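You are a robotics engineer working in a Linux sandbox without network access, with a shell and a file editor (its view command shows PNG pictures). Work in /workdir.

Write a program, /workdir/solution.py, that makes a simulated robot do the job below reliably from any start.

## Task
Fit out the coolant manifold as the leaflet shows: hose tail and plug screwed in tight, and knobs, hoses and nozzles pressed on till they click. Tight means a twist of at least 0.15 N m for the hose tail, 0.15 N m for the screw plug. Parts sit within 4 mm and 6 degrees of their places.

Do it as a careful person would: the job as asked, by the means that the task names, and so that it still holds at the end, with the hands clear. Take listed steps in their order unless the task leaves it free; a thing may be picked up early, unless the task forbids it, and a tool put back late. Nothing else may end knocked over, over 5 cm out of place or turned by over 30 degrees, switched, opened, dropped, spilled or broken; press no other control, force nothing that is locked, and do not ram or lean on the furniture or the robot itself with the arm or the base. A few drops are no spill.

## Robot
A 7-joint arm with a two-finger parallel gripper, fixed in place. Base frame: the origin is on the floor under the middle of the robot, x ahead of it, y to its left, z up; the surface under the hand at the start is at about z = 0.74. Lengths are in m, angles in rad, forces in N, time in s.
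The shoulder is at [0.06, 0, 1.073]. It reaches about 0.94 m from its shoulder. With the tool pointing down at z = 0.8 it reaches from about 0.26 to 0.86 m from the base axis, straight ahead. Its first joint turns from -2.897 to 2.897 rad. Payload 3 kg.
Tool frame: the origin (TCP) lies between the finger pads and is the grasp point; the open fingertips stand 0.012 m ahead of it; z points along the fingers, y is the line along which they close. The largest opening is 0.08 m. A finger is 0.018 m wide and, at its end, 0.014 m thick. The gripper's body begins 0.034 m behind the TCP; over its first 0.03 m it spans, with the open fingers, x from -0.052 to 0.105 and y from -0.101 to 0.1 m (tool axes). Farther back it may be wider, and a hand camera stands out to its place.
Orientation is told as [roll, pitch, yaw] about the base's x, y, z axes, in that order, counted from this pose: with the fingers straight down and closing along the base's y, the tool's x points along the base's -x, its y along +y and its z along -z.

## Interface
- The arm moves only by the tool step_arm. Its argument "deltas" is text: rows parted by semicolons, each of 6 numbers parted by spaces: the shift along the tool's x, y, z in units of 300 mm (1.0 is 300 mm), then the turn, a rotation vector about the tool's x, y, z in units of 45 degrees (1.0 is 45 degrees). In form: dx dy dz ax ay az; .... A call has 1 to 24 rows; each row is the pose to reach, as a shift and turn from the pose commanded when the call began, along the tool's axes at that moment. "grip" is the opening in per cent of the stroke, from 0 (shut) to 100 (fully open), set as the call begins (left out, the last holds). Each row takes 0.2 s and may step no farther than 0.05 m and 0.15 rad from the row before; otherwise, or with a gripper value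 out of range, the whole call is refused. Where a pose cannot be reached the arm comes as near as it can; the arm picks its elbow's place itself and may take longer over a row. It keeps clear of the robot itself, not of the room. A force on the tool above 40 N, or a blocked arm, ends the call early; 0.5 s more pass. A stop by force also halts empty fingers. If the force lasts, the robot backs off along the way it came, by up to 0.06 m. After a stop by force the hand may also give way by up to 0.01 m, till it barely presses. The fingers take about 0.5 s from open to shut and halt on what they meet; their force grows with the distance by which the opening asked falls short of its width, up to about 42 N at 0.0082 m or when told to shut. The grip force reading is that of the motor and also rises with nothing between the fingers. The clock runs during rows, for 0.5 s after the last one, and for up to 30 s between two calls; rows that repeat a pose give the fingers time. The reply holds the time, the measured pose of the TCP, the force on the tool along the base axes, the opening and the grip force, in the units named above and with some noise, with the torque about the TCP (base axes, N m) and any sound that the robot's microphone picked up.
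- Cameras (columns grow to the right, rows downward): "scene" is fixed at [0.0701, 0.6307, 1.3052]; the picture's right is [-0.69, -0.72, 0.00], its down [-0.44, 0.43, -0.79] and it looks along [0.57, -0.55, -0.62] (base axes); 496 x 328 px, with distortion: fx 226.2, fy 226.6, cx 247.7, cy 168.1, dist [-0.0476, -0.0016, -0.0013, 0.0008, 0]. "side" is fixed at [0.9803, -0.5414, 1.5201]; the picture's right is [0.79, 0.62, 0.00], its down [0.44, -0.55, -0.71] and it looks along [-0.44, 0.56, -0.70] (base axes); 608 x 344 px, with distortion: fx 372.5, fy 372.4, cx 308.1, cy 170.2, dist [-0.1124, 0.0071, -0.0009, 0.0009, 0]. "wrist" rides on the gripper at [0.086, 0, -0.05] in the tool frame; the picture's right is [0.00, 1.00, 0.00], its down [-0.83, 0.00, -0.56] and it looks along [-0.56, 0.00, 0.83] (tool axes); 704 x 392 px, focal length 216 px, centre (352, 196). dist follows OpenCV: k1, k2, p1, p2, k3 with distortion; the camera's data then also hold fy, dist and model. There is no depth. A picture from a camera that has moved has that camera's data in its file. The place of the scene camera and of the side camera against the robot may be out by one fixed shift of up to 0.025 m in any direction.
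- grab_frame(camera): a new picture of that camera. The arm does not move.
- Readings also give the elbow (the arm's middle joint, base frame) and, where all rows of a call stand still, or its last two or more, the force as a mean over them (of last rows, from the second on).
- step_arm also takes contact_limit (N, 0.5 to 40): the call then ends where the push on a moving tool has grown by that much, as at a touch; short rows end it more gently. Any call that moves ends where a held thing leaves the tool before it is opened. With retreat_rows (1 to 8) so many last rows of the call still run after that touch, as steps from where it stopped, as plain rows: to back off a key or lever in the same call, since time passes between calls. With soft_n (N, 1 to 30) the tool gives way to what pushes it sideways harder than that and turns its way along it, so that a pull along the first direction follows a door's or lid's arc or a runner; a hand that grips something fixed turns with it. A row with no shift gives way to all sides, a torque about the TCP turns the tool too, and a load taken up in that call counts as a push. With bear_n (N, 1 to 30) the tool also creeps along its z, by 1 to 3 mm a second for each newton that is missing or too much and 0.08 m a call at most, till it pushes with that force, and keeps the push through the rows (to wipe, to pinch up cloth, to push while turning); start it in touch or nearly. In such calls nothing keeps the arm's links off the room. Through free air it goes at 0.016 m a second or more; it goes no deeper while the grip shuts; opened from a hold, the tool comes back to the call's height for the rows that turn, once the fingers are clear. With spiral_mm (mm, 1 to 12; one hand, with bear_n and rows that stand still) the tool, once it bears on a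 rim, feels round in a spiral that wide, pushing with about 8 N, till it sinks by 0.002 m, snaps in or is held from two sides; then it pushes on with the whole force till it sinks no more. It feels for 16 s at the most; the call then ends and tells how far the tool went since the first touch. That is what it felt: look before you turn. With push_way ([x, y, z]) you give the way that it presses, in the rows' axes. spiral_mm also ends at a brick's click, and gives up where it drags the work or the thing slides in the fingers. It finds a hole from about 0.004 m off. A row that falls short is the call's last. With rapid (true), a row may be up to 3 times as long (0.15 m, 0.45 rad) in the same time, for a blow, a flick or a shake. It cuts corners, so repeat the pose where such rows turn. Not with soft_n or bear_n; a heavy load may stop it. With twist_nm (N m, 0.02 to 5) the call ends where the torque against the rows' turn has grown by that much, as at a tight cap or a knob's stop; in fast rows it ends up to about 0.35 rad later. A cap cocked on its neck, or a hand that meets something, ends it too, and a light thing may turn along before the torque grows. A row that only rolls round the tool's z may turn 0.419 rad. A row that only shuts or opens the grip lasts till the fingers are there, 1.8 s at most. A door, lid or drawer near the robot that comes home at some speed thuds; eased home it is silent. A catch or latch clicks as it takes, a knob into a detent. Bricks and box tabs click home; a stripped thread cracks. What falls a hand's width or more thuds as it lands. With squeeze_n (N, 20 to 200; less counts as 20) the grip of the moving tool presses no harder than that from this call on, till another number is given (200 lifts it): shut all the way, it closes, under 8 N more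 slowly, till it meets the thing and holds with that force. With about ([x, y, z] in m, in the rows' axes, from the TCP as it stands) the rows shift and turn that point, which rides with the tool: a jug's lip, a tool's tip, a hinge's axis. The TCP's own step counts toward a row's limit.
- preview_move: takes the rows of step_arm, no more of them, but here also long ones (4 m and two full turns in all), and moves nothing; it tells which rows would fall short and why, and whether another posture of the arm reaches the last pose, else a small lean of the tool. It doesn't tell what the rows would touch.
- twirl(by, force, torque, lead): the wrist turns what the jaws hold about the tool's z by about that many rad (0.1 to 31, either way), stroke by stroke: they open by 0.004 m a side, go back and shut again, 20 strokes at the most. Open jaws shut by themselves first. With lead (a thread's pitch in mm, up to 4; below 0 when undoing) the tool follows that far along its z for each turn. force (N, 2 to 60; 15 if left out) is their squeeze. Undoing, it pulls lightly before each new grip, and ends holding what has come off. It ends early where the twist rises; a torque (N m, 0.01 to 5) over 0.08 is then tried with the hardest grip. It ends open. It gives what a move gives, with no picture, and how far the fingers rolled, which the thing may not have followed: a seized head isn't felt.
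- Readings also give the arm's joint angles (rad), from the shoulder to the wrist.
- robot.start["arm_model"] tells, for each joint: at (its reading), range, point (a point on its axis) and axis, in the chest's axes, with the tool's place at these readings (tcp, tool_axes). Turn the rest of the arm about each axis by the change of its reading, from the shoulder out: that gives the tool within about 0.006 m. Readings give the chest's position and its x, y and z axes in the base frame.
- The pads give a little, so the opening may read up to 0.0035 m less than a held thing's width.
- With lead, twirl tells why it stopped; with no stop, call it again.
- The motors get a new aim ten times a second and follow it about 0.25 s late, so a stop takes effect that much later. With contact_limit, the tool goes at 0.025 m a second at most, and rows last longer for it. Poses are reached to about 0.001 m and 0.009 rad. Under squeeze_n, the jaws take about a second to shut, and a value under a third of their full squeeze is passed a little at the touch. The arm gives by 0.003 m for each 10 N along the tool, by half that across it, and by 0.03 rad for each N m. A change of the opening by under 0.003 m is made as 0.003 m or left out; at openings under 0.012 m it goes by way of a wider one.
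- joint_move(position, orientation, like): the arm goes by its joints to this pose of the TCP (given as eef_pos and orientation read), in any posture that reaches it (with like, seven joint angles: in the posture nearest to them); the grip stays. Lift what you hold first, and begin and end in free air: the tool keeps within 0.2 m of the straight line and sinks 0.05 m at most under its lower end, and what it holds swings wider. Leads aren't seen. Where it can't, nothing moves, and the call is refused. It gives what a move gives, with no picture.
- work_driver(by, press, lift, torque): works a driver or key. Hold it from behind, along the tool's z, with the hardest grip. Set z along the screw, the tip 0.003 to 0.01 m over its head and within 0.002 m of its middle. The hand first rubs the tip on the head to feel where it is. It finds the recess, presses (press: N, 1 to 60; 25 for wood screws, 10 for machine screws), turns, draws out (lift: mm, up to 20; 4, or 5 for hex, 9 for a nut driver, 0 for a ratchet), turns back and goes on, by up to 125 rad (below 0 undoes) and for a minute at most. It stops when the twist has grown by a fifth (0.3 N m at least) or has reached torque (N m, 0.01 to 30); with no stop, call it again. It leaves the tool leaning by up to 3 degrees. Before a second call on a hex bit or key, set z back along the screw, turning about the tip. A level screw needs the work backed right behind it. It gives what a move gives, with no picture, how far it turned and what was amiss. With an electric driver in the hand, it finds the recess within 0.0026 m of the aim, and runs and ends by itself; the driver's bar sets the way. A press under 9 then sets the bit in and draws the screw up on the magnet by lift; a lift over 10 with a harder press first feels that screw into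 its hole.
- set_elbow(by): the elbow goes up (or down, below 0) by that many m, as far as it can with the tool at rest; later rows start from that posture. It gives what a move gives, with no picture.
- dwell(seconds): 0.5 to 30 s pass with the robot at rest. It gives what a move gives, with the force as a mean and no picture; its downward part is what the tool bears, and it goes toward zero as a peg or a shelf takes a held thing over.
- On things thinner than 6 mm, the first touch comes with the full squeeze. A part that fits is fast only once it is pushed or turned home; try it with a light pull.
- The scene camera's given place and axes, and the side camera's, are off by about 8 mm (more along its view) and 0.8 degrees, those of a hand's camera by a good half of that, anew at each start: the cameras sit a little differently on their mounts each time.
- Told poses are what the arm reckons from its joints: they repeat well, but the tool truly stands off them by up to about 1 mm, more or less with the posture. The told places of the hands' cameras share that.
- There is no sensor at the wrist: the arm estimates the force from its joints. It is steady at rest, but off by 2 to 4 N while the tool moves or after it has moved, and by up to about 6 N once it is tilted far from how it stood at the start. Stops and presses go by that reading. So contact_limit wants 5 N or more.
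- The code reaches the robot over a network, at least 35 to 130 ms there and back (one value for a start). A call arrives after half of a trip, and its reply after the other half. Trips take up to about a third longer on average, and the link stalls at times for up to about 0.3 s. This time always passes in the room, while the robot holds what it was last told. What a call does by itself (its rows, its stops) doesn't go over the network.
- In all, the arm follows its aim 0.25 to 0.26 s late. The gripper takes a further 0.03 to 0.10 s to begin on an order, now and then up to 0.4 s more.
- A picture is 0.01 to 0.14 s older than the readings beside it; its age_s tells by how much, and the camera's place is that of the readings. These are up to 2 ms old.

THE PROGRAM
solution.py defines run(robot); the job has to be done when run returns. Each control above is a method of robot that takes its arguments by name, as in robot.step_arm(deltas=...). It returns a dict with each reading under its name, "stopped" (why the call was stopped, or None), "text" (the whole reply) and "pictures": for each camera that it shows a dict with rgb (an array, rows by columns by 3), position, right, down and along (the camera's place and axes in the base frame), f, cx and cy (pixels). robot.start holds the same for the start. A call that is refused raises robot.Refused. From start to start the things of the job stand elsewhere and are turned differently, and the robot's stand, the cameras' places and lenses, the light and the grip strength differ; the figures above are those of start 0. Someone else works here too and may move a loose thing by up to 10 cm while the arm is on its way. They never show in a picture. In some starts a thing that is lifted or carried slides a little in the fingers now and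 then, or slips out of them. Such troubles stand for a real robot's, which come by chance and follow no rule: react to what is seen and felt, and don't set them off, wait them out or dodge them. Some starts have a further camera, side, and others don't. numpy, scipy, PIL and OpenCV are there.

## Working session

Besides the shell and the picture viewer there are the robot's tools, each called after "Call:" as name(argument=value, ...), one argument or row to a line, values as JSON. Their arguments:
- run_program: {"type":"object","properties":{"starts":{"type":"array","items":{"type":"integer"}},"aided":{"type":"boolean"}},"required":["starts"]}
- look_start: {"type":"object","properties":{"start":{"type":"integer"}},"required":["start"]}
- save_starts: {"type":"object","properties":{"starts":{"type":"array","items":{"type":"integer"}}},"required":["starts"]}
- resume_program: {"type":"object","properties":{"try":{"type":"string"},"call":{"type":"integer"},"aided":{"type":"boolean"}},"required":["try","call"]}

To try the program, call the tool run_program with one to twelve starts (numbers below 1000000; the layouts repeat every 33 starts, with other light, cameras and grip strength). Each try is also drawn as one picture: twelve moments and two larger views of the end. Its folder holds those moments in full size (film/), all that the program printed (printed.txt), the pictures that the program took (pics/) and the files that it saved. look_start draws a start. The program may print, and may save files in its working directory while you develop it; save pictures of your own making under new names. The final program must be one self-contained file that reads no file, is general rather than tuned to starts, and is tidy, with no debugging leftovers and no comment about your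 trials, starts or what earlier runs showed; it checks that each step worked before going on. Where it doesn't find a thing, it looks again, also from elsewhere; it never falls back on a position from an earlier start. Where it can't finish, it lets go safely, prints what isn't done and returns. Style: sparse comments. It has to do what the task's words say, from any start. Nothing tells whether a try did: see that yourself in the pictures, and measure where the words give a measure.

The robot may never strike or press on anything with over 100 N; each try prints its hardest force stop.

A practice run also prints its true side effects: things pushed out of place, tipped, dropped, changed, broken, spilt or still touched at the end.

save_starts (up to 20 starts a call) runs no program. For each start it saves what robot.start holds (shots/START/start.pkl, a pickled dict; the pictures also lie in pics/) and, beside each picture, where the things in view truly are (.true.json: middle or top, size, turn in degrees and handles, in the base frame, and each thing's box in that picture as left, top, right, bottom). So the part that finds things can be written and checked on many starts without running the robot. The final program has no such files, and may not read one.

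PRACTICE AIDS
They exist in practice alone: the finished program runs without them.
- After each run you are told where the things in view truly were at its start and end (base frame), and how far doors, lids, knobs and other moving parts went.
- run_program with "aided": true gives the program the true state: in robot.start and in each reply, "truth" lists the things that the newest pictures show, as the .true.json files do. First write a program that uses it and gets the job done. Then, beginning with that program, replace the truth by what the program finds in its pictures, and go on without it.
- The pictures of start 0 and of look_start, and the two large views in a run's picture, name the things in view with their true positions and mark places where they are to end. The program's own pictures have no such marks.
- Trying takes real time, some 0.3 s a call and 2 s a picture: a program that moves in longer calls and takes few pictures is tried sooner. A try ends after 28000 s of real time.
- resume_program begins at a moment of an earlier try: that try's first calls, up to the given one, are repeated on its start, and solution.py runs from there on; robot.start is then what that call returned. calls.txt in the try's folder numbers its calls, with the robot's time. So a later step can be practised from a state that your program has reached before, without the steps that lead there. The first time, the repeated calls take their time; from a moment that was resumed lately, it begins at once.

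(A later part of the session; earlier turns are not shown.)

```bash
cd /workdir; cmp solution.py dev/final_c.py && cmp solution.py runs/042_start563344/solution.py && echo "solution.py is the tested file"; grep -n -E "open\(|pickle|truth|import os" solution.py; for d in runs/038_* runs/04[12]_*; do echo "$d left:$(grep -c 'left the tool' $d/printed.txt) slid:$(grep -c -E 'slid|stayed behind' $d/printed.txt) moved:$(grep -c 'moved' $d/printed.txt) fitted:$(grep -c ' fitted$' $d/printed.txt)"; done; python3 - <<'E'
import glob
from PIL import Image
ds=sorted(glob.glob('runs/038_start*')+glob.glob('runs/04[12]_start*'))
M=Image.new('RGB',(4*480,4*300))
for k,d in enumerate(ds):
    i=Image.open(d+'/film.png'); W,H=i.size
    M.paste(i.crop((W//2+80,int(H*.68),W-80,int(H*.98))).resize((480,300)),(k%4*480,k//4*300))
M.save('pics/ends14.png')
E
```

```text
solution.py is the tested file
runs/038_start624893 left:2 slid:1 moved:1 fitted:11
runs/038_start803319 left:0 slid:0 moved:0 fitted:11
runs/041_start111213 left:2 slid:0 moved:1 fitted:11
runs/041_start133342 left:1 slid:0 moved:0 fitted:11
runs/041_start166679 left:0 slid:0 moved:0 fitted:11
runs/041_start204818 left:0 slid:0 moved:0 fitted:11
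runs/041_start237451 left:0 slid:0 moved:1 fitted:11
runs/041_start299987 left:1 slid:0 moved:0 fitted:11
runs/042_start322207 left:0 slid:0 moved:0 fitted:11
runs/042_start358861 left:0 slid:0 moved:0 fitted:11
runs/042_start417736 left:0 slid:1 moved:1 fitted:11
runs/042_start452390 left:0 slid:0 moved:1 fitted:11
runs/042_start488015 left:0 slid:0 moved:1 fitted:11
runs/042_start563344 left:0 slid:0 moved:0 fitted:11
```

View /workdir/pics/ends14.png

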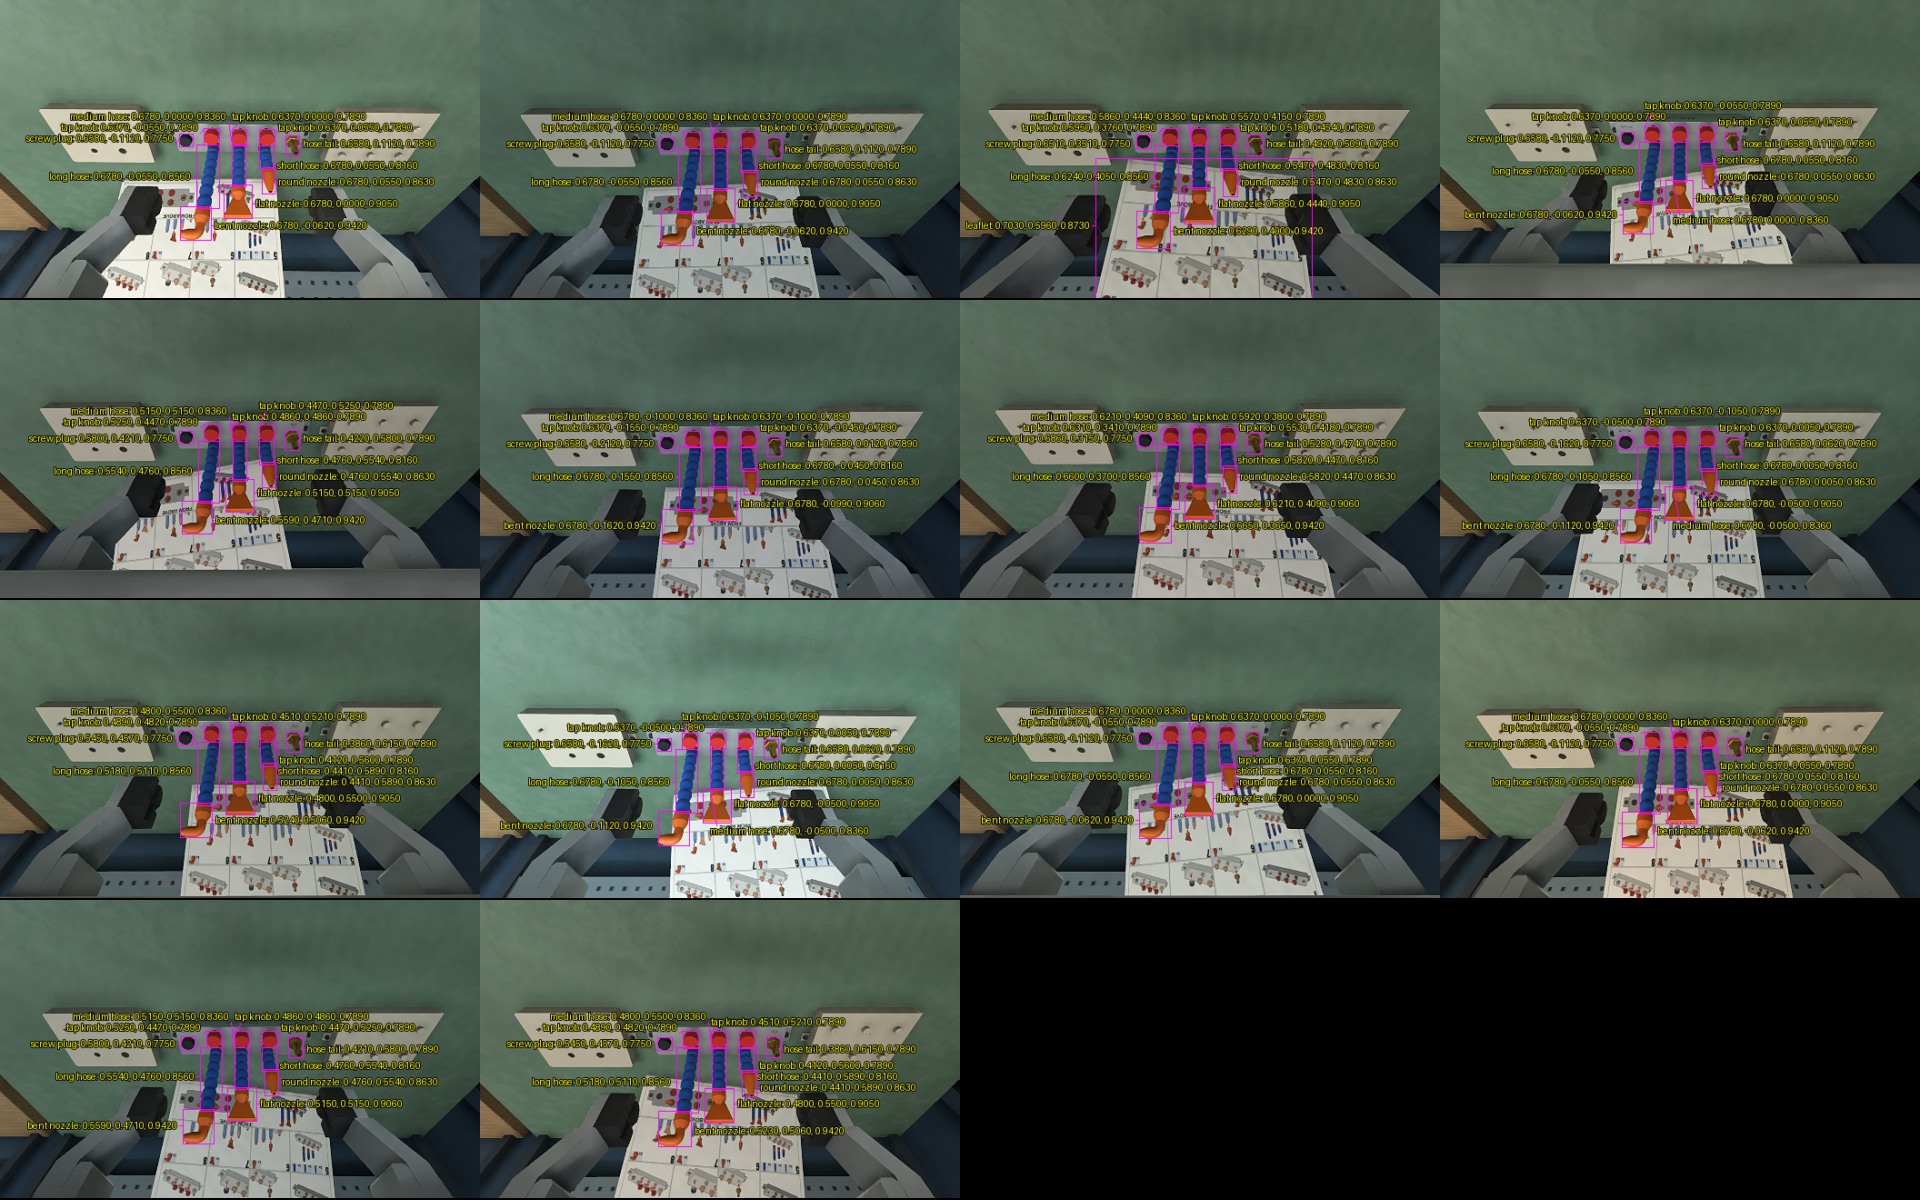

